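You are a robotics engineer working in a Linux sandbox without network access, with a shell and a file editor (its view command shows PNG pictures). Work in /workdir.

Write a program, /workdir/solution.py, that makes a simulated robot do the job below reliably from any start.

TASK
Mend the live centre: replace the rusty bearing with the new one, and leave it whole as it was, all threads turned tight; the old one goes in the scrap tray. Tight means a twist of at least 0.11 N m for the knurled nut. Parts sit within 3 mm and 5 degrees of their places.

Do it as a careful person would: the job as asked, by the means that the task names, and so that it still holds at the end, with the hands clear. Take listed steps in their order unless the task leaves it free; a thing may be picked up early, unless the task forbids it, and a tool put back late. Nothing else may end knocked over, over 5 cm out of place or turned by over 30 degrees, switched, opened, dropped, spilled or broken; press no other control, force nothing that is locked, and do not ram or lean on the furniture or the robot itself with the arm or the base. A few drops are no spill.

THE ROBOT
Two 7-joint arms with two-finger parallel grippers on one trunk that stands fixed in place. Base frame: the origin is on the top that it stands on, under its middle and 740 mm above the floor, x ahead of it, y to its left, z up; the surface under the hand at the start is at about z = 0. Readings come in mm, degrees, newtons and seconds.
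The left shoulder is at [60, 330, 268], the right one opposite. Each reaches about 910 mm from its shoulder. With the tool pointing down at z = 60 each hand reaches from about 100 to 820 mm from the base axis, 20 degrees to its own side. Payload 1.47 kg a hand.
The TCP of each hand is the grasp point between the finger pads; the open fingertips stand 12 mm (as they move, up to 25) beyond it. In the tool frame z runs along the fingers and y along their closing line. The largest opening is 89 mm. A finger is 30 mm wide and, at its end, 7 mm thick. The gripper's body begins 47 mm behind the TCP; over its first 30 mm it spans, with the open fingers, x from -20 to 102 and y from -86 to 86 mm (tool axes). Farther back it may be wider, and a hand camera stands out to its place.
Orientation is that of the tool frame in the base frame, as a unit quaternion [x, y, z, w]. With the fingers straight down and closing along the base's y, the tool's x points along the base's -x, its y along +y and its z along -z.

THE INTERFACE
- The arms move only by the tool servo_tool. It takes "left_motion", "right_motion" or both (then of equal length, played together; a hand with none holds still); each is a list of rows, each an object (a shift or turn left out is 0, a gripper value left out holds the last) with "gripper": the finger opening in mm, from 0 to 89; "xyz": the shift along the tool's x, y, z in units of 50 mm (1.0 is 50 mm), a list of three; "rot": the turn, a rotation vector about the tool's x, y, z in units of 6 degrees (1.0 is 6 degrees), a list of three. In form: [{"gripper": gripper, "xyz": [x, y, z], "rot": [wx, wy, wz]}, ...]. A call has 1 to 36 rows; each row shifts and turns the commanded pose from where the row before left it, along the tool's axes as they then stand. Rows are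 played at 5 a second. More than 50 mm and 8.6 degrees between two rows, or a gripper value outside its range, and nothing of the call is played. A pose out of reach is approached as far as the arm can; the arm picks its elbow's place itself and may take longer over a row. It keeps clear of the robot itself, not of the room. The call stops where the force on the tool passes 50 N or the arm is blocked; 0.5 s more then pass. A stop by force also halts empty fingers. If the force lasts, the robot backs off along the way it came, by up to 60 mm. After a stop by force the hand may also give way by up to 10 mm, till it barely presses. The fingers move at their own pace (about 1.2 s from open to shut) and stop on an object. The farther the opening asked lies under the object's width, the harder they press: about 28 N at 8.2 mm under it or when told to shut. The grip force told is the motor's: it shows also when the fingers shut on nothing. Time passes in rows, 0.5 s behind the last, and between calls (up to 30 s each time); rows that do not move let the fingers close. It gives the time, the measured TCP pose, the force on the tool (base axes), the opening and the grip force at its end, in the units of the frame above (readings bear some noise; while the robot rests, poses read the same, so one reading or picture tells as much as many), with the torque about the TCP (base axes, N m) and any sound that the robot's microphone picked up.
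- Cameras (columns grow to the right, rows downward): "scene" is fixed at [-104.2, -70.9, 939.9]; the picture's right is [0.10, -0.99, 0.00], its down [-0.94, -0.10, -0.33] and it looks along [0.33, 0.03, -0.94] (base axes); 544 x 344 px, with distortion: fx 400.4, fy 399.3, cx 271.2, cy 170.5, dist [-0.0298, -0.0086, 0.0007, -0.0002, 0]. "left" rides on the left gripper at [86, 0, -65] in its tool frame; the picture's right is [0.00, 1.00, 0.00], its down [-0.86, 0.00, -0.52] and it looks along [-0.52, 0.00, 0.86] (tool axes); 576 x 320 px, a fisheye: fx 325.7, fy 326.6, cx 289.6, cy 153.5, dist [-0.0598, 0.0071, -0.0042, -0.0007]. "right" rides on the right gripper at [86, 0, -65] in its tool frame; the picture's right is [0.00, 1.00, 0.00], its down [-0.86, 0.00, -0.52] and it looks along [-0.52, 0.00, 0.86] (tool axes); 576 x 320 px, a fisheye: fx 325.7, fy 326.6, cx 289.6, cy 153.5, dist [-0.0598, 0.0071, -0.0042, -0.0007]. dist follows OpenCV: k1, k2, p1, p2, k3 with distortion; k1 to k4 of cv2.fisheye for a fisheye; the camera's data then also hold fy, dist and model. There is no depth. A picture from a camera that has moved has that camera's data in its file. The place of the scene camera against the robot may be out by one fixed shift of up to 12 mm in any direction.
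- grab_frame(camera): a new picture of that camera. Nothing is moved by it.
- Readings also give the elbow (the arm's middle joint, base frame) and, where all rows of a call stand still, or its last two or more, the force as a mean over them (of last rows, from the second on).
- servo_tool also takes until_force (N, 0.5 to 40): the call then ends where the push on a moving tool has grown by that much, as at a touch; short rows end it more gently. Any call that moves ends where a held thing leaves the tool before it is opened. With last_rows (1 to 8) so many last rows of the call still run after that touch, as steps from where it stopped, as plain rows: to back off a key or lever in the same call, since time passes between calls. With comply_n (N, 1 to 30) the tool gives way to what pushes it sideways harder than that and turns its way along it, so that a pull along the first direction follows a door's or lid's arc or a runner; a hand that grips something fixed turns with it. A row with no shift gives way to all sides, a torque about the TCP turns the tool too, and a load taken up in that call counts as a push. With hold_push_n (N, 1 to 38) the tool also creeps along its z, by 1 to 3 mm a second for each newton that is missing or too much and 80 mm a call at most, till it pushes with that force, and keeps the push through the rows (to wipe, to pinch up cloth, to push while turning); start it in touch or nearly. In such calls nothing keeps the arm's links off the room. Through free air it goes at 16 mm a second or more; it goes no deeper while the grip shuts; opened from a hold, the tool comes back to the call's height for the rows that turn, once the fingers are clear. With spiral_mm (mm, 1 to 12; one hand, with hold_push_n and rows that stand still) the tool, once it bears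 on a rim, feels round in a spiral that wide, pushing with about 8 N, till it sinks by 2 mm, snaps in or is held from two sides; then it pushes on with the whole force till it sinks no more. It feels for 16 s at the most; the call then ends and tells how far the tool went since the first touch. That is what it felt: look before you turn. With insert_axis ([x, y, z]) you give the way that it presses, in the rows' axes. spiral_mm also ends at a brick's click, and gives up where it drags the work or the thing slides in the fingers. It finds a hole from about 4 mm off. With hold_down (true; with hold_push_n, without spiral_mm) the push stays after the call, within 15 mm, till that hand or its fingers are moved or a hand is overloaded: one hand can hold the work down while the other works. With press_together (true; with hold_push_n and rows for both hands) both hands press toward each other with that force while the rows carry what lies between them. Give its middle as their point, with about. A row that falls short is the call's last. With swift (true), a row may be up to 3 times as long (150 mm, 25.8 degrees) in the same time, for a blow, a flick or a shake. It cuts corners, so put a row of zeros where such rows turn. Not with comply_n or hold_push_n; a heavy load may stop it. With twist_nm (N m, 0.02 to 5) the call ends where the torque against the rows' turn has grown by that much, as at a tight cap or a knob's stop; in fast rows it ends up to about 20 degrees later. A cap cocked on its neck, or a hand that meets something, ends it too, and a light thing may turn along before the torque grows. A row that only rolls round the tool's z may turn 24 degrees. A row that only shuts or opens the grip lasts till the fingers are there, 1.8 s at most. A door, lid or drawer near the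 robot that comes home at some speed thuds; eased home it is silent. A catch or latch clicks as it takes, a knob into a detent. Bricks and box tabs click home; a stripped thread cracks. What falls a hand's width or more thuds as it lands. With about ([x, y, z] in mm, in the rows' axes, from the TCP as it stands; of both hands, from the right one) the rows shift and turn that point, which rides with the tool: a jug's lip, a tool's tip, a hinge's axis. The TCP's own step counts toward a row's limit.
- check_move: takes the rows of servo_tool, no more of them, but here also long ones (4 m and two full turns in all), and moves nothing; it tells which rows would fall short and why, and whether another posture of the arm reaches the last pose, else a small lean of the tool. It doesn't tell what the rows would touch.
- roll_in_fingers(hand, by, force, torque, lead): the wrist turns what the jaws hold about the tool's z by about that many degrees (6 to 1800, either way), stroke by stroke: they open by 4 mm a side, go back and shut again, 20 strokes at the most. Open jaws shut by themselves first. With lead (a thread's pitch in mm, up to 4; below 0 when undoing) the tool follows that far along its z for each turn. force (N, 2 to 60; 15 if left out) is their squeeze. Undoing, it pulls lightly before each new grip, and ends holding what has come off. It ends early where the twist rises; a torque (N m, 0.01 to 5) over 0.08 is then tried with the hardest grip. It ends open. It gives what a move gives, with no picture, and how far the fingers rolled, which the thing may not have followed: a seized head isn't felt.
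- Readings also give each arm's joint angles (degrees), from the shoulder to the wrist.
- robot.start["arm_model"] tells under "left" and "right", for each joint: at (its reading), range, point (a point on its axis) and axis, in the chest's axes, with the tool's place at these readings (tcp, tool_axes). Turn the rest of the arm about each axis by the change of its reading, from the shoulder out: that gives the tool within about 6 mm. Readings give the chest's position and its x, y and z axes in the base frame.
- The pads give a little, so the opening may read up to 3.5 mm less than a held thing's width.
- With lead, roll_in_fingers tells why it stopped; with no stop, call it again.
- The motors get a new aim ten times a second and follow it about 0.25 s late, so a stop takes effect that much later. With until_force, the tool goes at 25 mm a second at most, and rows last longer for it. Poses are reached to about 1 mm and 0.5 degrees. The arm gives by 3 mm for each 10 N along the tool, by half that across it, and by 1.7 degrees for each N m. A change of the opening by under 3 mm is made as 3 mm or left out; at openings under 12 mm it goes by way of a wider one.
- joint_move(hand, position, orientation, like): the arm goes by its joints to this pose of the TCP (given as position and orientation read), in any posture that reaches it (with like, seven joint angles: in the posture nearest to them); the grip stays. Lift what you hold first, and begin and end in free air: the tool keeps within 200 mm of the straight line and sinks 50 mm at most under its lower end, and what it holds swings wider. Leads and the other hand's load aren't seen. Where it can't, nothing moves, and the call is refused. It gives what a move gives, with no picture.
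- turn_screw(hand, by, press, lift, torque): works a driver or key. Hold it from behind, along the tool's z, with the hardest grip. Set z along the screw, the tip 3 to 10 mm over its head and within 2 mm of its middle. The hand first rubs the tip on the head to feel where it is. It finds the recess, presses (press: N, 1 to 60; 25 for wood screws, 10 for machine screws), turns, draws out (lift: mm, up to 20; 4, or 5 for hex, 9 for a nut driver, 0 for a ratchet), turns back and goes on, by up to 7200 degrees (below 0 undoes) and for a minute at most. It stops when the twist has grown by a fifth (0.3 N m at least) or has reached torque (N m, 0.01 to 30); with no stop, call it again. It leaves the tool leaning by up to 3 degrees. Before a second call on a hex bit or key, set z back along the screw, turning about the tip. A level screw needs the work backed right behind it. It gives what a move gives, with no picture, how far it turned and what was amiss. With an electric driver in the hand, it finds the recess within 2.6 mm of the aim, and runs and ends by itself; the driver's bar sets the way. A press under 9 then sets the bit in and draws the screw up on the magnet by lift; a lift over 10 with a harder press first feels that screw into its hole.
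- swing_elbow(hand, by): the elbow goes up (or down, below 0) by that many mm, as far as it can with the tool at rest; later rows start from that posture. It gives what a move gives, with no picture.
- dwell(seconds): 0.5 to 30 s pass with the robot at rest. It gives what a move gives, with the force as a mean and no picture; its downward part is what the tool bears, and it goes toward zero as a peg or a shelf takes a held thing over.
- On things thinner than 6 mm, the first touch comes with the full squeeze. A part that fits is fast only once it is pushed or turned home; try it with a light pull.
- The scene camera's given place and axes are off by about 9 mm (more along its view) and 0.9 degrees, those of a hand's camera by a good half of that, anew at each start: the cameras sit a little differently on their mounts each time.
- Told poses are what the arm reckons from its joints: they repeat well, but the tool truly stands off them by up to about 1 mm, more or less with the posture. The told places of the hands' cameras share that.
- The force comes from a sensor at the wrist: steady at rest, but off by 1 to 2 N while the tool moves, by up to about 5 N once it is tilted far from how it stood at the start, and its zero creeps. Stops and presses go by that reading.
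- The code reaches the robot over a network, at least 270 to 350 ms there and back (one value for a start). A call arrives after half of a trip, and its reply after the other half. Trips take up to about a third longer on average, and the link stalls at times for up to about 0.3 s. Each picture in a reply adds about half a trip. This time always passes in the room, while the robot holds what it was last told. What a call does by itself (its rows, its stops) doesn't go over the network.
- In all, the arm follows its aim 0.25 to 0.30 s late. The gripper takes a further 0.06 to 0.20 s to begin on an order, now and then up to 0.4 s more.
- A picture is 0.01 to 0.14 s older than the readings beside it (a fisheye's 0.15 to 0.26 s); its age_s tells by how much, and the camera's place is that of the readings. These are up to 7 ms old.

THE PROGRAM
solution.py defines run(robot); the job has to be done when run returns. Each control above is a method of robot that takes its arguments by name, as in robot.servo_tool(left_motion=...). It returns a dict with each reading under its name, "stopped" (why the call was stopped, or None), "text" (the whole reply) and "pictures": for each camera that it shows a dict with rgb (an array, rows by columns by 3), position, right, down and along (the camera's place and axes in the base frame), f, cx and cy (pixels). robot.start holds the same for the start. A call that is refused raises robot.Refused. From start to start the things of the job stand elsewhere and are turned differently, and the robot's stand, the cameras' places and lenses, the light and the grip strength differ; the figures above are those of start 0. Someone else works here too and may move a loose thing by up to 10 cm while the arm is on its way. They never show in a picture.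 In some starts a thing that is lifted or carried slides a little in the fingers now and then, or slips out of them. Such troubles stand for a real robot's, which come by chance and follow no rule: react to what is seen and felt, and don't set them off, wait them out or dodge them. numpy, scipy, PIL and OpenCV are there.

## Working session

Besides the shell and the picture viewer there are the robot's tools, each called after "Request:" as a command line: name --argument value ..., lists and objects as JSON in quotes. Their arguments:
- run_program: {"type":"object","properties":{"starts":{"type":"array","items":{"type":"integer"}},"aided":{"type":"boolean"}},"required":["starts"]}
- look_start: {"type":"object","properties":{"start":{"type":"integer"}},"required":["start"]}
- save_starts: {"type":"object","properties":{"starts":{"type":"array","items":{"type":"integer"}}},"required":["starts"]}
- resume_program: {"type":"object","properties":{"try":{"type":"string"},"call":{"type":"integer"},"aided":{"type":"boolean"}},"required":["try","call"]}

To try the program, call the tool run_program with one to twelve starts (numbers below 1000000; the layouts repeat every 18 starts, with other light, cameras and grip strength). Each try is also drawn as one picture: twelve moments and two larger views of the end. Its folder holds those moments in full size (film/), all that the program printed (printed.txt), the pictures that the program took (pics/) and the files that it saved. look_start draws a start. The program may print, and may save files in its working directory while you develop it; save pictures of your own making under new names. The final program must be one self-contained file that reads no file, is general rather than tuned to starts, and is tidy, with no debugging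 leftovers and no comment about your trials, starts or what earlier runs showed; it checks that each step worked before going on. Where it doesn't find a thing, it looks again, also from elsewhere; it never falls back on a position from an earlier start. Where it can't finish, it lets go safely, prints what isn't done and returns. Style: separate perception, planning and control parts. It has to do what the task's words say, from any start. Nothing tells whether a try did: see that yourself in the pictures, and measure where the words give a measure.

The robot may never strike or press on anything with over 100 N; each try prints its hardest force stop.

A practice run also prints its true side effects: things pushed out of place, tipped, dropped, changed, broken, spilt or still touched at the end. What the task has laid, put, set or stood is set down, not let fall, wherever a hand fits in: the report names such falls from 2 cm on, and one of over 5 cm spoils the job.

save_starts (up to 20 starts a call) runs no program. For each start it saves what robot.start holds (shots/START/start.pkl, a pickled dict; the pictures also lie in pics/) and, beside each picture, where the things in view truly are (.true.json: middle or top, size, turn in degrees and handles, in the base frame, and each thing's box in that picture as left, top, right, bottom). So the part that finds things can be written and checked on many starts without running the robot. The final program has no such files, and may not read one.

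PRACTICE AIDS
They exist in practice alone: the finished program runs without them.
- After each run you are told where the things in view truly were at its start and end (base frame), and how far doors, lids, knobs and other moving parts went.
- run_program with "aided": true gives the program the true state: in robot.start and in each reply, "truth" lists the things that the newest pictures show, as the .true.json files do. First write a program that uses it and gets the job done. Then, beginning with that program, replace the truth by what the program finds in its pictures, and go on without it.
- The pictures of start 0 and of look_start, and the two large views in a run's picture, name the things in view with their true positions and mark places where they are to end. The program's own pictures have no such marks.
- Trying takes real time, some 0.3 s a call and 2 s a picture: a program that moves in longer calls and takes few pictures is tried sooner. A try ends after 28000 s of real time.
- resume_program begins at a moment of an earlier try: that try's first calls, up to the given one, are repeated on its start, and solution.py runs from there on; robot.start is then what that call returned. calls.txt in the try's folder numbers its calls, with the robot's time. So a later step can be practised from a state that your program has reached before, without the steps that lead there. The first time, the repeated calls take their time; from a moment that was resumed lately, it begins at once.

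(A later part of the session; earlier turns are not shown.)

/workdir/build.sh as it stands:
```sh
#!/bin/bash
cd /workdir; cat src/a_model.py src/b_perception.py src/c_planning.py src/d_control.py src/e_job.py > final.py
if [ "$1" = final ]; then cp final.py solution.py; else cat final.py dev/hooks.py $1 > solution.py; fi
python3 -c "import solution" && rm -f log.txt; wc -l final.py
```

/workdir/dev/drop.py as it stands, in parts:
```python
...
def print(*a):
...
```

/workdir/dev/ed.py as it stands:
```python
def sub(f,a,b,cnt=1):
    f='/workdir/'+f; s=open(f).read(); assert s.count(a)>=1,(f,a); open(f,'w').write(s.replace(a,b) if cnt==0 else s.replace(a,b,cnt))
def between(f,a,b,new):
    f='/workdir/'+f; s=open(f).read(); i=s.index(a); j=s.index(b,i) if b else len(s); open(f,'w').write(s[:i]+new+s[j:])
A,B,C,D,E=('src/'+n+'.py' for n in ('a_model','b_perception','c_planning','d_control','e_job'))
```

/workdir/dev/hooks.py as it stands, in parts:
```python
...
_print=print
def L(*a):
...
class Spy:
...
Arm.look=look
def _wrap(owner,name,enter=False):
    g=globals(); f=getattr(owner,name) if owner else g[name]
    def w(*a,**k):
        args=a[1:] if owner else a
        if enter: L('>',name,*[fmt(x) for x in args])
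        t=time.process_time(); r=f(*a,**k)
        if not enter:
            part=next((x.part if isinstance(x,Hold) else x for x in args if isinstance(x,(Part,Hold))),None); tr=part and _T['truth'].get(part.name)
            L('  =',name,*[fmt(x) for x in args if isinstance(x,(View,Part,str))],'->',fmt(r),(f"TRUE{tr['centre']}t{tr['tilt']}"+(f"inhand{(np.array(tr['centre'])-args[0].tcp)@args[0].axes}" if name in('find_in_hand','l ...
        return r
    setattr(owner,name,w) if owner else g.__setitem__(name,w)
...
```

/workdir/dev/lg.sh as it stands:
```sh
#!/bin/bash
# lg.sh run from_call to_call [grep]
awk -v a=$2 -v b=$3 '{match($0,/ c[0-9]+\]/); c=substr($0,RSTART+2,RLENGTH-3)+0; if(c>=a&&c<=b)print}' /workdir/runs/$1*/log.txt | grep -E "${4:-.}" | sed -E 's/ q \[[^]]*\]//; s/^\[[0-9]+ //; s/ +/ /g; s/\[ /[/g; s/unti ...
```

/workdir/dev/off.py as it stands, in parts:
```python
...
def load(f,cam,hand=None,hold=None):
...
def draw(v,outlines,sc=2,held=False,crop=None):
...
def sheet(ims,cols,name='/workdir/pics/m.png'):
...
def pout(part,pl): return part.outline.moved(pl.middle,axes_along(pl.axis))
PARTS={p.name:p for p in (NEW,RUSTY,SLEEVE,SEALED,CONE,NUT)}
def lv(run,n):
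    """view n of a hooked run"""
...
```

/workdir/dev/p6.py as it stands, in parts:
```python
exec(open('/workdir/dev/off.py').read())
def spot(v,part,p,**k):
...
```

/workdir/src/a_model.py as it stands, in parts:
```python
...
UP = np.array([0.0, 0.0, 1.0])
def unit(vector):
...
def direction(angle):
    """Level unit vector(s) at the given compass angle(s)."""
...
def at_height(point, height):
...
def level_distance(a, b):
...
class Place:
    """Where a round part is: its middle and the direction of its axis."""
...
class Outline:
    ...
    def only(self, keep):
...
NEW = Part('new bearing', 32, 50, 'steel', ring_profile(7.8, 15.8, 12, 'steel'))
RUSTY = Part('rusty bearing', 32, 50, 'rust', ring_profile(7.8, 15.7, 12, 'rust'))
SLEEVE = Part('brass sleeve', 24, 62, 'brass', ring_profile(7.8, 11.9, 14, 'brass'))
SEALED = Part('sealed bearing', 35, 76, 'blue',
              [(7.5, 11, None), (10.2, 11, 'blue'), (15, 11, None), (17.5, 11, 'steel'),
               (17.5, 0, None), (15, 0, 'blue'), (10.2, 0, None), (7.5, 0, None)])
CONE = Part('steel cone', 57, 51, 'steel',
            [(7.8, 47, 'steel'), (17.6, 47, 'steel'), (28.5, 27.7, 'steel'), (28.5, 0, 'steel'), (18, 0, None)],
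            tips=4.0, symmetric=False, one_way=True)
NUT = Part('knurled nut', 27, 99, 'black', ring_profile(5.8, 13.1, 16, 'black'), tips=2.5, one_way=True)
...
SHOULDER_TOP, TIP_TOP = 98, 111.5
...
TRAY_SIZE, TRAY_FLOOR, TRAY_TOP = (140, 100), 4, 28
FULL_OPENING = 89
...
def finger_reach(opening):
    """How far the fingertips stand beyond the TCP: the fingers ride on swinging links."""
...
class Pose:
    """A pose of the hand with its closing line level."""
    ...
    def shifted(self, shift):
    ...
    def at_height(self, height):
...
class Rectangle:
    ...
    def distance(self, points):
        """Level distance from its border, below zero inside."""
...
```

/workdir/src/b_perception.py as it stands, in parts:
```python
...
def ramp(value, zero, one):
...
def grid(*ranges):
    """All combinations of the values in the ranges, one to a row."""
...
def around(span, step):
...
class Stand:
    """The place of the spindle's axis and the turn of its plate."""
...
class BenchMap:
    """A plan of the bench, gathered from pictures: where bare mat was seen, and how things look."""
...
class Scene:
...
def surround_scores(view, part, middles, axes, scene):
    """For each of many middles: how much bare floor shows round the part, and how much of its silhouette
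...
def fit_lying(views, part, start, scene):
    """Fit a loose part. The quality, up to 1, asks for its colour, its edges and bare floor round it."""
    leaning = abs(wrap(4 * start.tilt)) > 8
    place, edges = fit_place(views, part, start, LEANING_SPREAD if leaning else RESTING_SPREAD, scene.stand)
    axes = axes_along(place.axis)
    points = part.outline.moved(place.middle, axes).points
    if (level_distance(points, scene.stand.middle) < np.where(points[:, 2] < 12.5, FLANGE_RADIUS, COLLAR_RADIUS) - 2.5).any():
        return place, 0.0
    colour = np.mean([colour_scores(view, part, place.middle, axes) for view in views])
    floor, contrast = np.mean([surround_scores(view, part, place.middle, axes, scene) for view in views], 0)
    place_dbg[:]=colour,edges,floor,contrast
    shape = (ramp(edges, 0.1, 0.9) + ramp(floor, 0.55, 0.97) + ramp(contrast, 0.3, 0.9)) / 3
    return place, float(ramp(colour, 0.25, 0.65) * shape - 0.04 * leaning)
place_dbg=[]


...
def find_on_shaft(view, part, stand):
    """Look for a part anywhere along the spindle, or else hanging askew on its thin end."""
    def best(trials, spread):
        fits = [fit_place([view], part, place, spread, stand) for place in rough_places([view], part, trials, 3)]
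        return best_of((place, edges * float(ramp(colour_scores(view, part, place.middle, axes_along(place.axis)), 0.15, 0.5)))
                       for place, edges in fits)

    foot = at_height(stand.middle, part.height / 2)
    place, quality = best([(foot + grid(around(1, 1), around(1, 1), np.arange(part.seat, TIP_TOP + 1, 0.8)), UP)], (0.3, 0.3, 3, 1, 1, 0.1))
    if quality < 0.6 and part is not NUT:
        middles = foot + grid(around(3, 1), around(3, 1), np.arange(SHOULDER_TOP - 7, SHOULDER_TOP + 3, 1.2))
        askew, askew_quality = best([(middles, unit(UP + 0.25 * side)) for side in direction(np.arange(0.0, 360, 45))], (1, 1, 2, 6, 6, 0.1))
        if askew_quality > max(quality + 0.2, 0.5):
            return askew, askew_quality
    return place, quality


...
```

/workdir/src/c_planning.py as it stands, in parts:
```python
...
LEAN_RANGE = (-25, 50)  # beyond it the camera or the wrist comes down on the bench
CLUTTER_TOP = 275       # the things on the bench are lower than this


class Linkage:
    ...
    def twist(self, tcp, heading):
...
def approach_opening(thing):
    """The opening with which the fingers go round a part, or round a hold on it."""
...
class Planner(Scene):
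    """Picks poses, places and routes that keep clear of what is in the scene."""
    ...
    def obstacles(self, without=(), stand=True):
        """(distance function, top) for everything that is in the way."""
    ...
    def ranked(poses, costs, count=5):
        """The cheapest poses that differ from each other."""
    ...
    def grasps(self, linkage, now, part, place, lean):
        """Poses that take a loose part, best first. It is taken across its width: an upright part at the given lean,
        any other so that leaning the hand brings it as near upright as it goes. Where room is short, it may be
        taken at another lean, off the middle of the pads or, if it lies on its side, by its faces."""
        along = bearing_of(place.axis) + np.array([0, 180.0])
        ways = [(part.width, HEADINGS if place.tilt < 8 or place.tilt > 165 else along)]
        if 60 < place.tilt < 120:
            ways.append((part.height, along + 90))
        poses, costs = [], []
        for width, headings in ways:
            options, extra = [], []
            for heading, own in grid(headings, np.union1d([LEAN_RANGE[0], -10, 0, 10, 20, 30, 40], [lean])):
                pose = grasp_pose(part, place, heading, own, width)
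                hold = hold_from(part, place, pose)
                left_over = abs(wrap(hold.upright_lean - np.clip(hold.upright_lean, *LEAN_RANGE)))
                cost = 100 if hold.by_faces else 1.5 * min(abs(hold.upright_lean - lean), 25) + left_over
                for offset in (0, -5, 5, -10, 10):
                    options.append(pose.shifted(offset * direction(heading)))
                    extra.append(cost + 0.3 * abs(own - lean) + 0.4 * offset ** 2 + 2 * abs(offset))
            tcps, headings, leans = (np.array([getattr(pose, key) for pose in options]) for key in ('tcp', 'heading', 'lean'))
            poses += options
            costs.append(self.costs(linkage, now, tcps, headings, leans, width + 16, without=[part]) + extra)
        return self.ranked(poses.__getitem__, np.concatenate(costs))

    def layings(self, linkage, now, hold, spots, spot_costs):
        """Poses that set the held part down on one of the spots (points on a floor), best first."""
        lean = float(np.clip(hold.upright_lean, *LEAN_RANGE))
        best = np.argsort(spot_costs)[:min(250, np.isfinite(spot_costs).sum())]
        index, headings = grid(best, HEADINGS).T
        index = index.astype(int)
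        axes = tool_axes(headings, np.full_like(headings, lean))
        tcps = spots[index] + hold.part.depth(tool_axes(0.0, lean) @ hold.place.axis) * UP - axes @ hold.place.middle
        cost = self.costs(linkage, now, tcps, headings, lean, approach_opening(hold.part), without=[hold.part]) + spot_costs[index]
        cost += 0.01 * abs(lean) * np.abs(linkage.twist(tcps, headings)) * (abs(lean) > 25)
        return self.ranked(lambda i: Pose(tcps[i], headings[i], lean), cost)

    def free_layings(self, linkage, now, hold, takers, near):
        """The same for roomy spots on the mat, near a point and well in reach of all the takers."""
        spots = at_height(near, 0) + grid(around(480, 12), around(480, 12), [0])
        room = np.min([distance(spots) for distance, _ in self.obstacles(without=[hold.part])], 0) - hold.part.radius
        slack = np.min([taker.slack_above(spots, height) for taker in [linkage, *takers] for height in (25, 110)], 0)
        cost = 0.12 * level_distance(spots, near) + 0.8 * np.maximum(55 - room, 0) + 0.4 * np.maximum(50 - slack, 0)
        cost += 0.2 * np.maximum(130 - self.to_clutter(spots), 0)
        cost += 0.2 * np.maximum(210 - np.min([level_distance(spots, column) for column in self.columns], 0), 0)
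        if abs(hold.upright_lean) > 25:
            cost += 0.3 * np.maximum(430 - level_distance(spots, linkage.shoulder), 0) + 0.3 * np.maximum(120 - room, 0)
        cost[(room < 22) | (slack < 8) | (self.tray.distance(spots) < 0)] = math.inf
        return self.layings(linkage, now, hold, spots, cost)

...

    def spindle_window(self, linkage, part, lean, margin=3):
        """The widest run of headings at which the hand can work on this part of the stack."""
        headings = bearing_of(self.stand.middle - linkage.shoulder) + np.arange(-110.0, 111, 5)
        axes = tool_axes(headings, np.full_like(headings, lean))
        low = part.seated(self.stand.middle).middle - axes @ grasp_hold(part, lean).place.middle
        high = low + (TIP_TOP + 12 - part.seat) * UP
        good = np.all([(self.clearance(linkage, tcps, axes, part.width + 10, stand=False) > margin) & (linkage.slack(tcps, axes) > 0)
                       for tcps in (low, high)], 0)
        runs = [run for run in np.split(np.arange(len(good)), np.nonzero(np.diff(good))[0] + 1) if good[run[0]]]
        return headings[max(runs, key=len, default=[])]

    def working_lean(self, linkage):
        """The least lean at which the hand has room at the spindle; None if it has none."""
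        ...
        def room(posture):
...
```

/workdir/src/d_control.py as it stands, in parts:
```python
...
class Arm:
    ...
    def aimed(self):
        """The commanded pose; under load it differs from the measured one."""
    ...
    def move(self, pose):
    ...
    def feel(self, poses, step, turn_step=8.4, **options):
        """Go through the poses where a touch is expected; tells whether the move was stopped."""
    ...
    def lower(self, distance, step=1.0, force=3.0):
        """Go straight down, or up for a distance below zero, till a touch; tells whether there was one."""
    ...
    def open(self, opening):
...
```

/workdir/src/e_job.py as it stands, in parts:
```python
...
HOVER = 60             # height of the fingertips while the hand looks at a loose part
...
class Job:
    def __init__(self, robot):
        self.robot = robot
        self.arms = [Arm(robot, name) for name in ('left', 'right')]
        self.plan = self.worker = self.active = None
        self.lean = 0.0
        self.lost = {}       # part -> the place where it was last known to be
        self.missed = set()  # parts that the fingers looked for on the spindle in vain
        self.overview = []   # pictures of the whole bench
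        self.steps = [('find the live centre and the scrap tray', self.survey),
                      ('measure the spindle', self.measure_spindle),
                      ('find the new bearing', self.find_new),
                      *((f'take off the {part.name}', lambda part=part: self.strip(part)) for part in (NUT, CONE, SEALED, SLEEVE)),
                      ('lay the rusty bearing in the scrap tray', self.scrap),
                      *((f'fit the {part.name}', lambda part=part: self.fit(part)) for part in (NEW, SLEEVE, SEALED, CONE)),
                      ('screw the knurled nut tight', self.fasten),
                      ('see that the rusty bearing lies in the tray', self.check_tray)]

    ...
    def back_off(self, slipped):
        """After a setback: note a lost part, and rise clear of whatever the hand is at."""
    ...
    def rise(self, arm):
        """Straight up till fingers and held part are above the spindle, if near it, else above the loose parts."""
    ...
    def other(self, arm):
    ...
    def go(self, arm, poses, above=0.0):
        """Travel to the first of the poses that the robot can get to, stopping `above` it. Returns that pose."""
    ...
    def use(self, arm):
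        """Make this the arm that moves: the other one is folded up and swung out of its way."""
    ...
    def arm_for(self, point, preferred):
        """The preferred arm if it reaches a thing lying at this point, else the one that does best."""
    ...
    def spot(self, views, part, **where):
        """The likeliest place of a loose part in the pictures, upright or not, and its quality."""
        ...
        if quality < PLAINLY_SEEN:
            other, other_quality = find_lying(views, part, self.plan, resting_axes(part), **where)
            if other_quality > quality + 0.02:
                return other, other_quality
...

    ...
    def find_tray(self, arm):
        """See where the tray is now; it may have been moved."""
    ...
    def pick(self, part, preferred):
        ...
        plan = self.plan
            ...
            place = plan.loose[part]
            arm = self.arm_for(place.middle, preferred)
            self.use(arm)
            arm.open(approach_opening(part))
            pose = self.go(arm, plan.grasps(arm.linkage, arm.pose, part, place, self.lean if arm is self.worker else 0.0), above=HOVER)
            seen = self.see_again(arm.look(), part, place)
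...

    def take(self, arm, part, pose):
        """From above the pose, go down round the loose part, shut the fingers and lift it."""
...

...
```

```bash
cd /workdir && cat > /tmp/e4.py <<'E'
exec(open('dev/ed.py').read())
sub(B,'''    floor, contrast = np.mean([surround_scores(view, part, place.middle, axes, scene) for view in views], 0)
    place_dbg[:]=colour,edges,floor,contrast
    shape = (ramp(edges, 0.1, 0.9) + ramp(floor, 0.55, 0.97) + ramp(contrast, 0.3, 0.9)) / 3
    return place, float(ramp(colour, 0.25, 0.65) * shape - 0.04 * leaning)
place_dbg=[]
''','''    floor = np.mean([surround_scores(view, part, place.middle, axes, scene)[0] for view in views])
    place_dbg[:]=colour,edges,floor
    return place, float(ramp(colour, 0.25, 0.65) * (ramp(edges, 0.1, 0.9) + ramp(floor, 0.55, 0.97)) / 2 - 0.04 * leaning)
place_dbg=[]
''')
E
python3 /tmp/e4.py; python3 dev/t3.py | cut -c1-80 | paste - - - | sed -E 's/ +/ /g'; python3 dev/t4.py | tail -22
```

```text
/018_start11 brass sleeve [423. -36. 12.] 90	 [0.83, 0.59] [422.3 -35.7 7.2] t0@144 q0.74 [0.66 0.51 1. ] 0.2s	 [0.95, 0.96] [422. -35. 11.6] t90@126 q0.97 [0.89 0.88 1. ] 3.7s
/022_start21 knurled nut [ 5. 519. 14.] 90	 [0.82, 0.78] [ 7.2 516.9 7.8] t0@130 q0.80 [0.74 0.61 1. ] 0.2s	 [0.88, 0.86] [ 4.6 518.9 13.1] t90@66 q0.87 [0.87 0.71 1. ] 4.6s
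/023_start10 brass sleeve [ 254. -189. 13.] 134	 [0.79, 0.75] [ 252.8 -189.8 7. ] t0@5 q0.77 [0.82 0.51 1. ] 0.2s	 [0.86, 0.91] [ 253.5 -189.8 12.8] t52@92 q0.88 [0.92 0.79 1. ] 4.7s
/023_start11 knurled nut [140. 132. 14.] 90	 [0.81, 0.76] [135. 133.7 7.8] t0@74 q0.75 [0.64 0.54 0.97] 0.3s	 [0.96, 0.83] [138.7 131.6 13.1] t90@37 q0.93 [0.65 0.77 0.98] 5.0s
/024_start11 knurled nut [135. 128. 13.] 90	 [0.75, 0.67] [132.6 126.8 8.3] t0@179 q0.74 [0.68 0.5 0.97] 0.3s	 [0.92, 0.74] [133.3 127.3 12.9] t90@44 q0.94 [0.72 0.76 0.98] 5.1s
/024_start14 brass sleeve [241. 173. 12.] 90	 [0.74, 0.76] [241.4 171.5 7. ] t0@117 q0.73 [0.75 0.46 1. ] 0.2s	 [0.92, 0.85] [241.6 171.9 11.7] t90@85 q0.92 [0.79 0.71 1. ] 4.0s
s/024_start3 new bearing [ 176. -126. 15.] 90	 [0.27, 0.21] [ 178.6 -129.3 6.1] t0@162 q0.17 [0.35 0.53 0.9 ] 0.2s	 [0.79, 0.95] [ 175.3 -126.9 15.6] t90@166 q0.89 [0.67 0.92 0.89] 1.9s
s/020_start1 41 new bearing 0.74 0.77 [0.97 0.9  0.78]
/020_start10 43 rusty bearing 0.78 0.73 [0.93 0.85 0.77]
/021_start15 47 brass sleeve 0.74 0.71 [0.96 0.92 0.72]
s/024_start2 81 knurled nut 0.7 0.63 [0.97 0.66 0.78]
s/024_start2 82 knurled nut 0.79 0.74 [0.97 0.79 0.81]
s/024_start2 83 knurled nut 0.69 0.79 [0.95 0.77 0.84]
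s/024_start2 97 knurled nut 0.86 0.69 [0.99 0.77 0.77]
s/024_start2 98 knurled nut 0.75 0.69 [0.99 0.77 0.78]
s/024_start2 107 knurled nut 0.65 0.56 [0.96 0.83 0.65]
s/024_start2 108 knurled nut 0.74 0.63 [0.97 0.79 0.71]
s/024_start2 110 knurled nut 0.8 0.69 [0.99 0.71 0.8 ]
('new bearing', 'far') 114 old [0.67 0.82 1.  ] new [0.62 0.86 1.  ] err 5.85 6.32 parts [0.98 0.78 0.9 ]
('knurled nut', 'near') 48 old [0.39 0.7  0.91] new [0.56 0.69 0.93] err 1.11 0.97 parts [0.96 0.7  0.8 ]
('steel cone', 'near') 31 old [0.84 0.97 1.  ] new [0.81 0.98 1.  ] err 0.87 0.87 parts [0.98 0.87 1.  ]
('sealed bearing', 'near') 30 old [1. 1. 1.] new [1. 1. 1.] err 0.92 0.92 parts [0.98 0.94 1.  ]
('brass sleeve', 'near') 44 old [0.74 0.96 1.  ] new [0.71 0.95 1.  ] err 0.94 0.94 parts [0.94 0.85 1.  ]
('rusty bearing', 'near') 36 old [0.78 0.86 0.97] new [0.73 0.85 0.97] err 1.7 1.65 parts [0.9  0.83 0.86]
('new bearing', 'near') 35 old [0.74 0.91 1.  ] new [0.77 0.93 1.  ] err 0.89 0.88 parts [0.98 0.84 0.95]
```

```bash
cd /workdir && cat > /tmp/e5.py <<'E'
exec(open('dev/ed.py').read())
sub(B,"    place_dbg[:]=colour,edges,floor\n","")
sub(B,"place_dbg=[]\n","")
sub(E,"other_quality > quality + 0.02","other_quality > quality + 0.04")
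sub(B,'''        middles = foot + grid(around(3, 1), around(3, 1), np.arange(SHOULDER_TOP - 7, SHOULDER_TOP + 3, 1.2))
        askew, askew_quality = best([(middles, unit(UP + 0.25 * side)) for side in direction(np.arange(0.0, 360, 45))], (1, 1, 2, 6, 6, 0.1))
''','''        play = around(3, 1) * max(1, part.height / 12)
        middles = foot + grid(np.unique(np.r_[play, play / 2]), np.unique(np.r_[play, play / 2]),
                              np.arange(SHOULDER_TOP - 0.6 * part.height, SHOULDER_TOP + 3, 1.4))
        axes = [unit(UP + slope * side) for slope in (0.22, 0.45) for side in direction(np.arange(0.0, 360, 30))]
        askew, askew_quality = best([(middles, axis) for axis in axes], (1.5, 1.5, 2, 6, 6, 0.1))
''')
E
python3 /tmp/e5.py; cat runs/024_start6/printed.txt | cut -c1-150 | head -12; grep "find_on_shaft" runs/024_start6/log.txt | grep cone | sed -E 's/ +/ /g' | cut -c1-150; cat runs/024_start11/printed.txt | cut -c1-150 | head -5; cat > dev/t5.py <<'E'
exec(open('dev/off.py').read())
import re
ims=[]
for run in sorted(glob.glob('/workdir/runs/02[2-4]*')):
    for m in re.finditer(r'find_on_shaft v(\d+) ([a-z ]+) -> \((.*)\) TRUE\[(\S+), (\S+), (\S+)\]t(\d+)',open(run+'/log.txt').read()):
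        n,part=int(m[1]),PARTS[m[2]]; c=np.array([float(m[i]) for i in (4,5,6)]); tilt=int(m[7]); v=lv(run,n)
        if part is NUT or (abs(c[2]-part.seat-part.height/2)<2 and level_distance(c,v.stand.middle)<3): continue
        t=time.time(); pl,q=find_on_shaft(v,part,v.stand); on=level_distance(c,v.stand.middle)<15
        print(run[-11:],n,part.name,'TRUE',c if on else 'away',tilt,'old',m[3][-4:],'new',pl and pl.middle.round(1),pl and round(pl.tilt),round(q,2),f'{time.time()-t:.1f}s')
        if on and len(ims)<8: ims.append(draw(v,[pout(part,pl)] if pl else [],2,crop=(c,130)))
sheet(ims,4)
E
python3 dev/t5.py
```

```text
[312 c108] DROP knurled nut at 78 mm leaving
[347 c122]   found P[229.3 -80.3   7.6]t1@-124 true [229.0, -80.0, 8.0] 0 d80
[373 c133] DROP steel cone at 28 mm leaving
[1197 c405]   found on shaft true [233.0, -154.0, 102.0] 25 d10
[1274 c426] take off the steel cone: the fingers met something on their way to the steel cone.
[2161 c667]   found on shaft true [232.0, -154.0, 102.0] 24 d9
[2197 c676] take off the steel cone: the fingers met something on their way to the steel cone.
[3114 c920]   found on shaft true [232.0, -154.0, 102.0] 23 d9
[3152 c926] take off the steel cone: the fingers met something on their way to the steel cone.
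[3982 c1142]   found on shaft true [232.0, -154.0, 102.0] 23 d9
[4010 c1148] take off the steel cone: the fingers met something on their way to the steel cone.
[4781 c1337]   found on shaft true [232.0, -154.0, 102.0] 23 d9
[355 c126] = find_on_shaft v24 steel cone -> (P[ 226.3 -161. 75.4]t0@-174 0.86) TRUE[225.0, -160.0, 74.0]t0 0.0s
[381 c138] = find_on_shaft v26 steel cone -> (P[ 226.7 -160. 94.4]t1@42 0.25) TRUE[233.0, -154.0, 102.0]t25 0.1s
[1263 c421] = find_on_shaft v80 steel cone -> (P[ 226.7 -161. 95.1]t0@-14 0.30) TRUE[233.0, -154.0, 102.0]t25 0.1s
[1283 c431] = find_on_shaft v81 steel cone -> (P[ 226.6 -161. 96.3]t0@26 0.27) TRUE[232.0, -154.0, 102.0]t24 0.2s
[2185 c671] = find_on_shaft v134 steel cone -> (P[ 226.6 -161.1 95.4]t0@-164 0.33) TRUE[232.0, -154.0, 102.0]t24 0.1s
[2207 c681] = find_on_shaft v135 steel cone -> (P[ 226.7 -161. 95.8]t1@14 0.34) TRUE[232.0, -154.0, 102.0]t23 0.1s
[3145 c924] = find_on_shaft v195 steel cone -> (P[ 224.7 -159. 91.9]t1@25 0.31) TRUE[232.0, -154.0, 102.0]t23 0.1s
[3161 c931] = find_on_shaft v196 steel cone -> (P[ 226.8 -161. 95.9]t1@20 0.32) TRUE[232.0, -154.0, 102.0]t23 0.1s
[4003 c1146] = find_on_shaft v247 steel cone -> (P[ 226.6 -161.1 96.7]t1@-82 0.38) TRUE[232.0, -154.0, 102.0]t23 0.1s
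[4018 c1153] = find_on_shaft v248 steel cone -> (P[ 226.7 -159. 94.2]t0@-63 0.37) TRUE[232.0, -154.0, 102.0]t23 0.2s
[4838 c1352] = find_on_shaft v301 steel cone -> (P[ 226.6 -159. 92.8]t1@57 0.38) TRUE[232.0, -154.0, 102.0]t23 0.1s
[509 c228] DROP knurled nut at 111 mm leaving
[962 c389]   found P[135.4 129.3  16. ]t61@119 true [135.0, 128.0, 13.0] 90 d167
[1014 c408] take off the knurled nut: the fingers met something on their way to the knurled nut.
[1025 c414] take off the knurled nut: the fingers met something on their way to the knurled nut.
[1039 c421] take off the knurled nut: the fingers met something on their way to the knurled nut.
023_start10 32 brass sleeve TRUE away 0 old 0.00 new None None 0.0 0.2s
023_start10 64 brass sleeve TRUE away 134 old 0.00 new None None 0.0 0.2s
023_start10 77 brass sleeve TRUE away 180 old 0.00 new None None 0.0 0.2s
023_start14 31 steel cone TRUE away 0 old 0.42 new [224.2  90.8  79.2] 0 0.39 0.4s
/023_start2 48 new bearing TRUE away 0 old 0.48 new [328.1 292.6  88.1] 0 0.48 0.6s
023_start25 58 brass sleeve TRUE away 90 old 0.00 new None None 0.0 0.2s
023_start25 80 brass sleeve TRUE away 90 old 0.00 new None None 0.0 0.2s
023_start25 102 brass sleeve TRUE away 90 old 0.00 new None None 0.0 0.2s
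023_start25 124 brass sleeve TRUE away 90 old 0.00 new None None 0.0 0.2s
023_start25 146 brass sleeve TRUE away 90 old 0.00 new None None 0.0 0.2s
023_start25 168 brass sleeve TRUE away 90 old 0.00 new None None 0.0 0.2s
023_start25 192 brass sleeve TRUE away 90 old 0.00 new None None 0.0 0.2s
024_start10 32 brass sleeve TRUE away 0 old 0.00 new None None 0.0 0.2s
024_start10 71 brass sleeve TRUE away 0 old 0.00 new None None 0.0 0.2s
024_start10 77 brass sleeve TRUE away 0 old 0.00 new None None 0.0 0.2s
024_start14 24 steel cone TRUE away 0 old 0.51 new [226.1  90.8  76.6] 1 0.47 0.4s
024_start14 37 brass sleeve TRUE away 90 old 0.00 new None None 0.0 0.2s
/024_start2 48 new bearing TRUE away 0 old 0.39 new [328.  292.4  87.9] 0 0.39 0.6s
/024_start3 44 new bearing TRUE away 90 old 0.35 new [225.  140.9  59.7] 0 0.35 0.6s
/024_start3 87 new bearing TRUE away 90 old 0.31 new [225.1 140.8  60.2] 0 0.33 0.6s
/024_start6 26 steel cone TRUE [ 233. -154.  102.] 25 old 0.25 new [ 233.5 -154.5  103.1] 25 0.91 2.4s
/024_start6 80 steel cone TRUE [ 233. -154.  102.] 25 old 0.30 new [ 233.6 -154.5  102.9] 25 0.92 2.3s
/024_start6 81 steel cone TRUE [ 232. -154.  102.] 24 old 0.27 new [ 233.3 -154.5  103.1] 24 0.91 2.5s
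/024_start6 134 steel cone TRUE [ 232. -154.  102.] 24 old 0.33 new [ 233.2 -153.7  102.4] 24 0.92 2.4s
/024_start6 135 steel cone TRUE [ 232. -154.  102.] 23 old 0.34 new [ 232.9 -155.8  103.6] 24 0.92 2.5s
/024_start6 195 steel cone TRUE [ 232. -154.  102.] 23 old 0.31 new [ 233.  -154.7  102.6] 23 0.91 2.3s
/024_start6 196 steel cone TRUE [ 232. -154.  102.] 23 old 0.32 new [ 232.6 -154.1  102. ] 23 0.89 2.4s
/024_start6 247 steel cone TRUE [ 232. -154.  102.] 23 old 0.38 new [ 232.7 -155.3  103. ] 23 0.93 2.2s
/024_start6 248 steel cone TRUE [ 232. -154.  102.] 23 old 0.37 new [ 232.8 -154.1  101.7] 23 0.92 2.4s
/024_start6 301 steel cone TRUE [ 232. -154.  102.] 23 old 0.38 new [ 232.6 -155.9  103.4] 24 0.91 2.2s
```

```bash
cd /workdir && cat > /tmp/e6.py <<'E'
exec(open('dev/ed.py').read())
sub(C,'''    def spindle_window(self''','''    def tray_push(self, linkage, now, point, distance):
        """How to slide the tray this far away from a point: poses for nearly shut fingers just inside
        one of its walls, and the way to push. No poses where it has no room or is out of reach."""
        tray = self.tray
        others = [measure for measure, top in self.obstacles() if top != TRAY_TOP]
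        for angle, length, width in zip(tray.angle + np.arange(0.0, 360, 90), TRAY_SIZE * 2, TRAY_SIZE[::-1] * 2):
            way, headings = direction(angle), angle + np.array([90, -90])
            front = tray.middle + (length / 2 + distance) * way + around(width / 2, 10)[:, None] * direction(angle + 90)
            if tray.distance(point - distance * way) > tray.distance(point) + distance / 2 and min(room(front).min() for room in others) > 8:
                tcp = at_height(tray.middle + (length / 2 - 24) * way, TRAY_TOP / 2 + finger_reach(PUSH_OPENING))
                costs = sum(self.costs(linkage, now, np.tile(tcp + share * way, (2, 1)), headings, 0.0, PUSH_OPENING)
                            for share in (0, distance + 24))
                if np.isfinite(costs).any():
                    return self.ranked(lambda i: Pose(tcp, headings[i]), costs), way
        return [], None

    def spindle_window(self''')
sub(C,"CLUTTER_TOP = 275       # the things on the bench are lower than this\n","CLUTTER_TOP = 275       # the things on the bench are lower than this\nPUSH_OPENING = 14\n")
sub(E,'''            arm = self.arm_for(place.middle, preferred)
            self.use(arm)
            arm.open(approach_opening(part))
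''','''            if place.tilt >= 8 and 0 < plan.tray.distance(place.middle) < part.radius + 12:
                self.nudge_tray(place.middle)
            arm = self.arm_for(place.middle, preferred)
            self.use(arm)
            arm.open(approach_opening(part))
''')
sub(E,'''    def take(self, arm''','''    def nudge_tray(self, point, distance=28):
        """Make room for the fingers at a part that has rolled against the tray. This is done once only."""
        if self.tray_nudged:
            return
        arm = self.arm_for(self.plan.tray.middle, self.active)
        self.find_tray(arm)
        poses, way = self.plan.tray_push(arm.linkage, arm.pose, point, distance)
        if poses:
            arm.open(PUSH_OPENING)
            pose = self.go(arm, poses, above=HOVER)
            self.tray_nudged = True
            if not arm.lower(HOVER, step=4, force=5):
                arm.feel([pose.shifted((distance + 8) * way)], 3, until_force=12)
                arm.move(arm.aimed.shifted(-6 * way))
            self.rise(arm)
            arm.open(FULL_OPENING)
            self.find_tray(arm)

    def take(self, arm''')
sub(E,"        self.overview = []   # pictures of the whole bench\n","        self.overview = []   # pictures of the whole bench\n        self.tray_nudged = False\n")
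E
python3 /tmp/e6.py
cat > dev/resume.py <<'E'

# ---- resume harness: rebuild the job's state from an earlier hooked run
import glob, json
def run(robot):
    cfg=json.load(open('/workdir/dev/resume.json')); src='/workdir/runs/'+cfg['run']
    G={}; exec(open('/workdir/dev/off.py').read(),G)
    st0=pickle.load(open(f"/workdir/shots/{int(src.split('start')[-1])%18}/start.pkl",'rb'))
    spy=Spy(robot); spy.start=dict(st0); spy.start.update({k:v for k,v in robot.start.items() if k.startswith(('left_','right_'))})
    job=_T['job']=Job(spy)
    ns=[n for n in G['nviews'](src) if pickle.load(open(f'{src}/v{n:03d}.pkl','rb'))['call']<=cfg['call']]
    ds=[pickle.load(open(f'{src}/v{n:03d}.pkl','rb')) for n in ns]; d=ds[-1]
    P={p.name:p for p in (NEW,RUSTY,SLEEVE,SEALED,CONE,NUT)}
    b=BenchMap(); b.mat=G['plan_of'](src).bench.mat
    job.plan=plan=Planner(b,Stand(*d['stand']),Rectangle(*d['tray'],TRAY_SIZE),[a.linkage.shoulder for a in job.arms])
    plan.stack=[P[n] for n in d['stack'] if n!=cfg['lost']]
    for a in job.arms:
        e=[x for x in ds if x['hand']==a.name][-1]; a.camera.mount=e['mount']; a.camera.mat_colour=e['mat']
    job.worker=next(a for a in job.arms if a.name==ds[12]['hand']); job.active=next(a for a in job.arms if a.name==d['hand'])
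    idle=job.other(job.active); idle.parked=True; plan.parked_hand=idle.tcp; job.lean=plan.working_lean(job.worker.linkage)
    tr={}
    for x in ds:
        t=x.get('truth') or []; tr.update({y['name']:y for y in (t['things'] if isinstance(t,dict) else t)})
    for n,p in P.items():
        if p not in plan.stack and n!=cfg['lost']: plan.loose[p]=Place(np.array(tr[n]['centre'],float),UP)
    job.lost[P[cfg['lost']]]=Place(job.active.tcp-20*UP,UP)
    names=[n for n,_ in job.steps]; i=names.index(cfg['step']); job.steps=job.steps[i:i+cfg.get('count',1)]
    try: job.back_off(False); job.run()
    except Exception: _print(traceback.format_exc()[-1500:]); L(traceback.format_exc())
E
sed -i 's/def _wrap(owner,name,enter=False):/def _flat(a): return [y for x in a for y in (x if isinstance(x,list) and x and isinstance(x[0],View) else [x])]\ndef _wrap(owner,name,enter=False):/; s/for x in args if isinstance(x,(View,Part,str))/for x in _flat(args) if isinstance(x,(View,Part,str))/; s/'"'withdraw'"')/'"'withdraw','nudge_tray','straighten'"')/' dev/hooks.py
echo '{"run":"024_start11","call":228,"lost":"knurled nut","step":"take off the knurled nut"}' > dev/resume.json; ./build.sh dev/resume.py; sed -n '226,231p' runs/024_start11/calls.txt | cut -c1-150; head -3 runs/024_start11/calls.txt | cut -c1-150; W=150 dev/lg.sh 024_start11 226 230
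```

```text
2047 final.py
226 504.5 s servo_tool
227 505.0 s check_move
228 509.3 s servo_tool
229 510.8 s servo_tool
230 512.8 s servo_tool
231 513.2 s check_move
1 1.3 s servo_tool
2 3.0 s servo_tool
3 3.2 s grab_frame
c226] r 4 {'uf': 14} [173.1 290.5 150.2] h34 l-9.9 F [0.6 -0.2 -0.4] Tz 0.0 op 26.5 
c226] > lay_aside right
c228] r 17 [113.7 176.7 150.2] h38 l-9.6 F [0.7 -0.2 0.5] Tz 0.0 op 38.8 ['heard: thud']
c228] !! DROP knurled nut at 111 mm leaving
c229] r 2 [114. 176.7 150. ] h38 l-9.6 F [0.7 -0.4 0.4] Tz 0.0 op 42.8 
c229] > find knurled nut
c230] r 2 [114. 176.7 150. ] h38 l-9.6 F [0.8 -0.2 0.2] Tz 0.0 op 88.7 
```

Request:
resume_program --try "024_start11" --call 229 --aided true

```text
start 11: the program ran to its end; ended at 865 s after 146 calls; force stops 0; side effects: none; picture: runs/025_start11/film.png
truly, at the start (base frame, mm): new bearing middle [286.0, 268.0, 6.0], turned -162.0 degrees; steel cone middle [175.0, 290.0, 74.0], turned -90.0 degrees; knurled nut middle [175.0, 290.0, 107.0], turned -90.0 degrees; centre scrap top [211.0, 85.0, 4.0], turned 147.0 degrees; leaflet middle [461.0, 300.0, 133.0], turned -95.0 degrees; bearing box middle [530.0, -40.0, 11.0], turned -104.0 degrees; scrap tray middle [211.0, 85.0, 14.0], turned 147.0 degrees; tool box lid middle [569.0, 760.0, 167.0], turned to -0.0 degrees (shut 0.0, open 105.0)
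truly, at the end (base frame, mm): new bearing middle [286.0, 268.0, 6.0], turned -162.0 degrees; steel cone middle [175.0, 290.0, 74.0], turned -90.0 degrees; knurled nut middle [102.0, 149.0, 8.0], turned 77.0 degrees; centre scrap top [235.0, 69.0, 4.0], turned 146.0 degrees; scrap tray middle [235.0, 69.0, 14.0], turned 146.0 degrees
truly, parts that move: tool box lid turns from 0 (shut) to 105 (open) degrees: -0 at the start, -0 to -0 on the way, -0 at the end
[840 c134] Trying to take off the knurled nut: the knurled nut does not come to stand on the mat.
[858 c144] The live centre is mended and the rusty bearing lies in the scrap tray.
```

```bash
cd /workdir && W=160 dev/lg.sh 025_start11 0 150 '=|>|!!|STOP|heard' | grep -v "find_in_hand\|find_rect" | head -70
```

```text
c0] > attempt take off the knurled nut .
c0] > find knurled nut
c4] = find_on_shaft v1 knurled nut -> (None 0.00) TRUE[135.0, 128.0, 13.0]t90
c7] = find_lying v2 knurled nut -> (P[134.29 125.5 7.97]t0@88 0.80) TRUE[135.0, 128.0, 13.0]t90
c7] = find_lying v2 knurled nut -> (P[133.49 127.38 13.02]t90@41 0.99) TRUE[135.0, 128.0, 13.0]t90
c10] = find_lying v3 knurled nut -> (P[132.29 129.71 8. ]t0@44 0.76) TRUE[135.0, 128.0, 13.0]t90
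c10] = find_lying v3 knurled nut -> (P[133.66 127.33 13. ]t90@43 0.93) TRUE[135.0, 128.0, 13.0]t90
c13] = find_lying v3 v4 knurled nut -> (P[132.07 130.82 8.01]t0@-35 0.76) TRUE[135.0, 128.0, 13.0]t90
c13] = find_lying v3 v4 knurled nut -> (P[133.65 127.31 12.87]t90@43 0.91) TRUE[135.0, 128.0, 13.0]t90
c13] = inspect knurled nut -> (P[133.65 127.31 12.87]t90@43 0.91) TRUE[135.0, 128.0, 13.0]t90
c13] > pick knurled nut right
c13] > nudge_tray [133.65 127.31 12.87]
c13] > find_tray right
c24] > find_tray right
c31] > take right knurled nut [136.74 124.31 29.42]h133l10
c36] = learn_hold v8 -> (H[0.02 -0. 16.42]u0.0s[-1.85 -0.67 16.42]u0.0 0.78) TRUE[135.0, 127.0, 13.0]t90inhand[0.26 0.03 16.38]
c38] > lay_aside right
c40] > set_down right [125.85 158.63 29.52]h140l0
c45] > find knurled nut
c49] = find_lying v10 knurled nut -> (P[122.47 157.95 7.99]t0@-152 0.79) TRUE[125.0, 160.0, 14.0]t90
c49] = find_lying v10 knurled nut -> (P[123.31 159.56 13.01]t90@49 0.94) TRUE[125.0, 160.0, 14.0]t90
c52] = find_lying v11 knurled nut -> (P[122.08 157.82 8.02]t0@-136 0.79) TRUE[125.0, 160.0, 14.0]t90
c52] = find_lying v11 knurled nut -> (P[123.22 159.57 12.96]t90@51 0.93) TRUE[125.0, 160.0, 14.0]t90
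c55] = find_lying v11 v12 knurled nut -> (P[126.44 158.14 7.52]t0@52 0.74) TRUE[125.0, 160.0, 14.0]t90
c55] = find_lying v11 v12 knurled nut -> (P[123.21 160.02 13.06]t90@51 0.92) TRUE[125.0, 160.0, 14.0]t90
c55] = inspect knurled nut -> (P[123.21 160.02 13.06]t90@51 0.92) TRUE[125.0, 160.0, 14.0]t90
c55] > pick knurled nut right
c59] > take right knurled nut [123.88 159.31 29.6 ]h-39l-10
c64] = learn_hold v14 -> (H[-0.18 0. 16.68]u0.0s[1.85 1.19 16.68]u0.0 0.82) TRUE[124.0, 159.0, 14.0]t90inhand[2.88 0.56 15.13]
c66] > lay_aside right
c68] > set_down right [126.02 158.61 29.78]h-10l0
c73] > find knurled nut
c77] = find_lying v16 knurled nut -> (P[100.76 160.55 7.97]t0@-137 0.61) TRUE[105.0, 163.0, 14.0]t90
c77] = find_lying v16 knurled nut -> (P[102.87 163.01 13.11]t90@80 0.99) TRUE[105.0, 163.0, 14.0]t90
c80] = find_lying v17 knurled nut -> (P[101.12 163.91 7.96]t0@144 0.78) TRUE[105.0, 163.0, 14.0]t90
c80] = find_lying v17 knurled nut -> (P[102.36 163.16 13.12]t90@78 0.97) TRUE[105.0, 163.0, 14.0]t90
c83] = find_lying v17 v18 knurled nut -> (P[101.36 163.77 8.18]t0@67 0.76) TRUE[105.0, 163.0, 14.0]t90
c83] = find_lying v17 v18 knurled nut -> (P[103.69 162.53 13.16]t90@80 0.90) TRUE[105.0, 163.0, 14.0]t90
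c83] = inspect knurled nut -> (P[103.69 162.53 13.16]t90@80 0.90) TRUE[105.0, 163.0, 14.0]t90
c83] > pick knurled nut right
c87] > take right knurled nut [104.03 162.64 29.75]h-10l-10
c92] = learn_hold v20 -> (H[-0.07 -0. 16.31]u0.0s[0.19 0.58 16.31]u0.0 0.68) TRUE[106.0, 162.0, 13.0]t90inhand[5.03 -0.13 15.56]
c94] > lay_aside right
c96] > set_down right [125.91 158.62 29.41]h-10l0
c101] > find knurled nut
c105] = find_lying v22 knurled nut -> (P[151.11 151.64 7.98]t0@170 0.65) TRUE[150.0, 154.0, 14.0]t90
c105] = find_lying v22 knurled nut -> (P[148.42 154.53 13.08]t90@79 0.98) TRUE[150.0, 154.0, 14.0]t90
c108] = find_lying v23 knurled nut -> (P[145.84 150.92 7.96]t0@-143 0.78) TRUE[150.0, 154.0, 14.0]t90
c108] = find_lying v23 knurled nut -> (P[147.2 154.89 13.12]t90@79 0.98) TRUE[150.0, 154.0, 14.0]t90
c111] = find_lying v23 v24 knurled nut -> (P[146.78 155.25 7.87]t0@76 0.75) TRUE[150.0, 154.0, 14.0]t90
c111] = find_lying v23 v24 knurled nut -> (P[149.28 154.21 13.3 ]t90@82 0.90) TRUE[150.0, 154.0, 14.0]t90
c111] = inspect knurled nut -> (P[149.28 154.21 13.3 ]t90@82 0.90) TRUE[150.0, 154.0, 14.0]t90
c111] > pick knurled nut right
c115] > take right knurled nut [147.56 144.16 30.83]h82l40
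c120] = learn_hold v26 -> (H[-3.1 -0. 19.74]u-49.8s[-3.29 -0.11 19.74]u-49.9 0.80) TRUE[149.0, 155.0, 14.0]t90inhand[-2.5 -0.33 19.35]
c122] > lay_aside right
c122] > straighten right
c129] > set_down right [110.38 153.8 29.35]h40l-25
c134] !! Trying to take off the knurled nut: the knurled nut does not come to stand on the mat.
c134] > find knurled nut
c138] = find_lying v28 knurled nut -> (P[100.6 149.39 7.97]t0@68 1.00) TRUE[102.0, 149.0, 8.0]t0
c141] = find_lying v29 knurled nut -> (P[100.33 149.24 7.94]t0@-159 0.99) TRUE[102.0, 149.0, 8.0]t0
c144] = find_lying v29 v30 knurled nut -> (P[100.34 149.28 7.99]t0@39 1.00) TRUE[102.0, 149.0, 8.0]t0
c144] = inspect knurled nut -> (P[100.34 149.28 7.99]t0@39 1.00) TRUE[102.0, 149.0, 8.0]t0
c144] !! The live centre is mended and the rusty bearing lies in the scrap tray.
c144] > withdraw
```

```bash
cd /workdir && cat > /tmp/e7.py <<'E'
exec(open('dev/ed.py').read())
sub(C,'''        cost += 0.01 * abs(lean) * np.abs(linkage.twist(tcps, headings)) * (abs(lean) > 25)
''','''        twists = np.abs(linkage.twist(tcps, headings))
        cost += 0.5 * np.abs(twists - 90) if hold.by_faces else 0.01 * abs(lean) * twists * (abs(lean) > 25)
''')
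sub(C,"        if abs(hold.upright_lean) > 25:\n","        if hold.by_faces or abs(hold.upright_lean) > 25:  # leaning far needs room\n")
sub(C,"cost = 100 if hold.by_faces else","cost = 140 if hold.by_faces else")
E
python3 /tmp/e7.py; echo '{"run":"024_start3","call":217,"lost":"new bearing","step":"fit the new bearing"}' > dev/resume.json; ./build.sh dev/resume.py;  W=150 dev/lg.sh 024_start3 216 220;  W=150 dev/lg.sh 024_start6 133 136
```

```text
2048 final.py
c217] r 18 [225.2 140. 148. ] h70 l0.1 F [1.1 0.3 -0.7] Tz 0.0 op 44.1 
c217] !! DROP new bearing at 12 mm coming
c218] r 2 [225.3 139.9 148. ] h70 l0.1 F [1.2 0.1 -0.6] Tz 0.0 op 48.1 
c218] > line_up new bearing
c218] > find new bearing
c219] r 2 [225.3 139.9 147.9] h70 l0.1 F [1. 0. -0.7] Tz -0.01 op 88.7 
c133] l 6 [267.8 -122.2 146.5] h-64 l0.3 F [0.7 0.3 0. ] Tz 0.0 op 68.4 
c133] !! DROP steel cone at 28 mm leaving
c134] l 2 [267. -122.9 146.4] h-64 l0.2 F [0.4 0. -0.1] Tz 0.0 op 72.5 
c134] > find steel cone
c135] l 2 [267. -122.9 146.4] h-64 l0.2 F [0.4 -0.1 -0.2] Tz 0.0 op 88.3 
```

Request:
resume_program --try "024_start3" --call 218 --aided true

```text
start 3: the program ran to its end; ended at 1188 s after 273 calls; force stops 0; side effects: none; picture: runs/026_start3/film.png
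truly, at the start (base frame, mm): new bearing middle [230.0, 3.0, 6.0], turned -69.0 degrees; steel cone middle [225.0, 140.0, 74.0], turned -90.0 degrees; knurled nut middle [225.0, 140.0, 107.0], turned -90.0 degrees; centre scrap top [115.0, -139.0, 4.0], turned -68.0 degrees; leaflet middle [536.0, 105.0, 133.0], turned -72.0 degrees; bearing box middle [580.0, -190.0, 11.0], turned -104.0 degrees
truly, at the end (base frame, mm): new bearing middle [176.0, -126.0, 15.0], turned -104.0 degrees; brass sleeve middle [346.0, 116.0, 7.0], turned -80.0 degrees; sealed bearing middle [273.0, -77.0, 6.0], turned -111.0 degrees; steel cone middle [333.0, 19.0, 24.0], turned -111.0 degrees; knurled nut middle [266.0, 311.0, 8.0], turned -70.0 degrees; rusty bearing middle [117.0, -123.0, 10.0], turned -132.0 degrees; centre scrap top [111.0, -141.0, 4.0], turned -70.0 degrees; leaflet middle [536.0, 105.0, 133.0], turned -72.0 degrees; bearing box middle [580.0, -190.0, 11.0], turned -104.0 degrees
truly, parts that move: tool box lid turns from 0 (shut) to 105 (open) degrees: -0 at the start, -0 to -0 on the way, -0 at the end
[694 c65] Trying to fit the new bearing: the fingers met something on their way to the new bearing.
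[762 c94] Trying to fit the new bearing: the fingers met something on their way to the new bearing.
[830 c123] Trying to fit the new bearing: the fingers met something on their way to the new bearing.
[898 c152] Trying to fit the new bearing: the fingers met something on their way to the new bearing.
[968 c181] Trying to fit the new bearing: the fingers met something on their way to the new bearing.
[1038 c211] Trying to fit the new bearing: the fingers met something on their way to the new bearing.
[1110 c240] Trying to fit the new bearing: the fingers met something on their way to the new bearing.
[1179 c270] Trying to fit the new bearing: the fingers met something on their way to the new bearing.
[1180 c271] Stopped: could not fit the new bearing. Not done: fit the new bearing.
```

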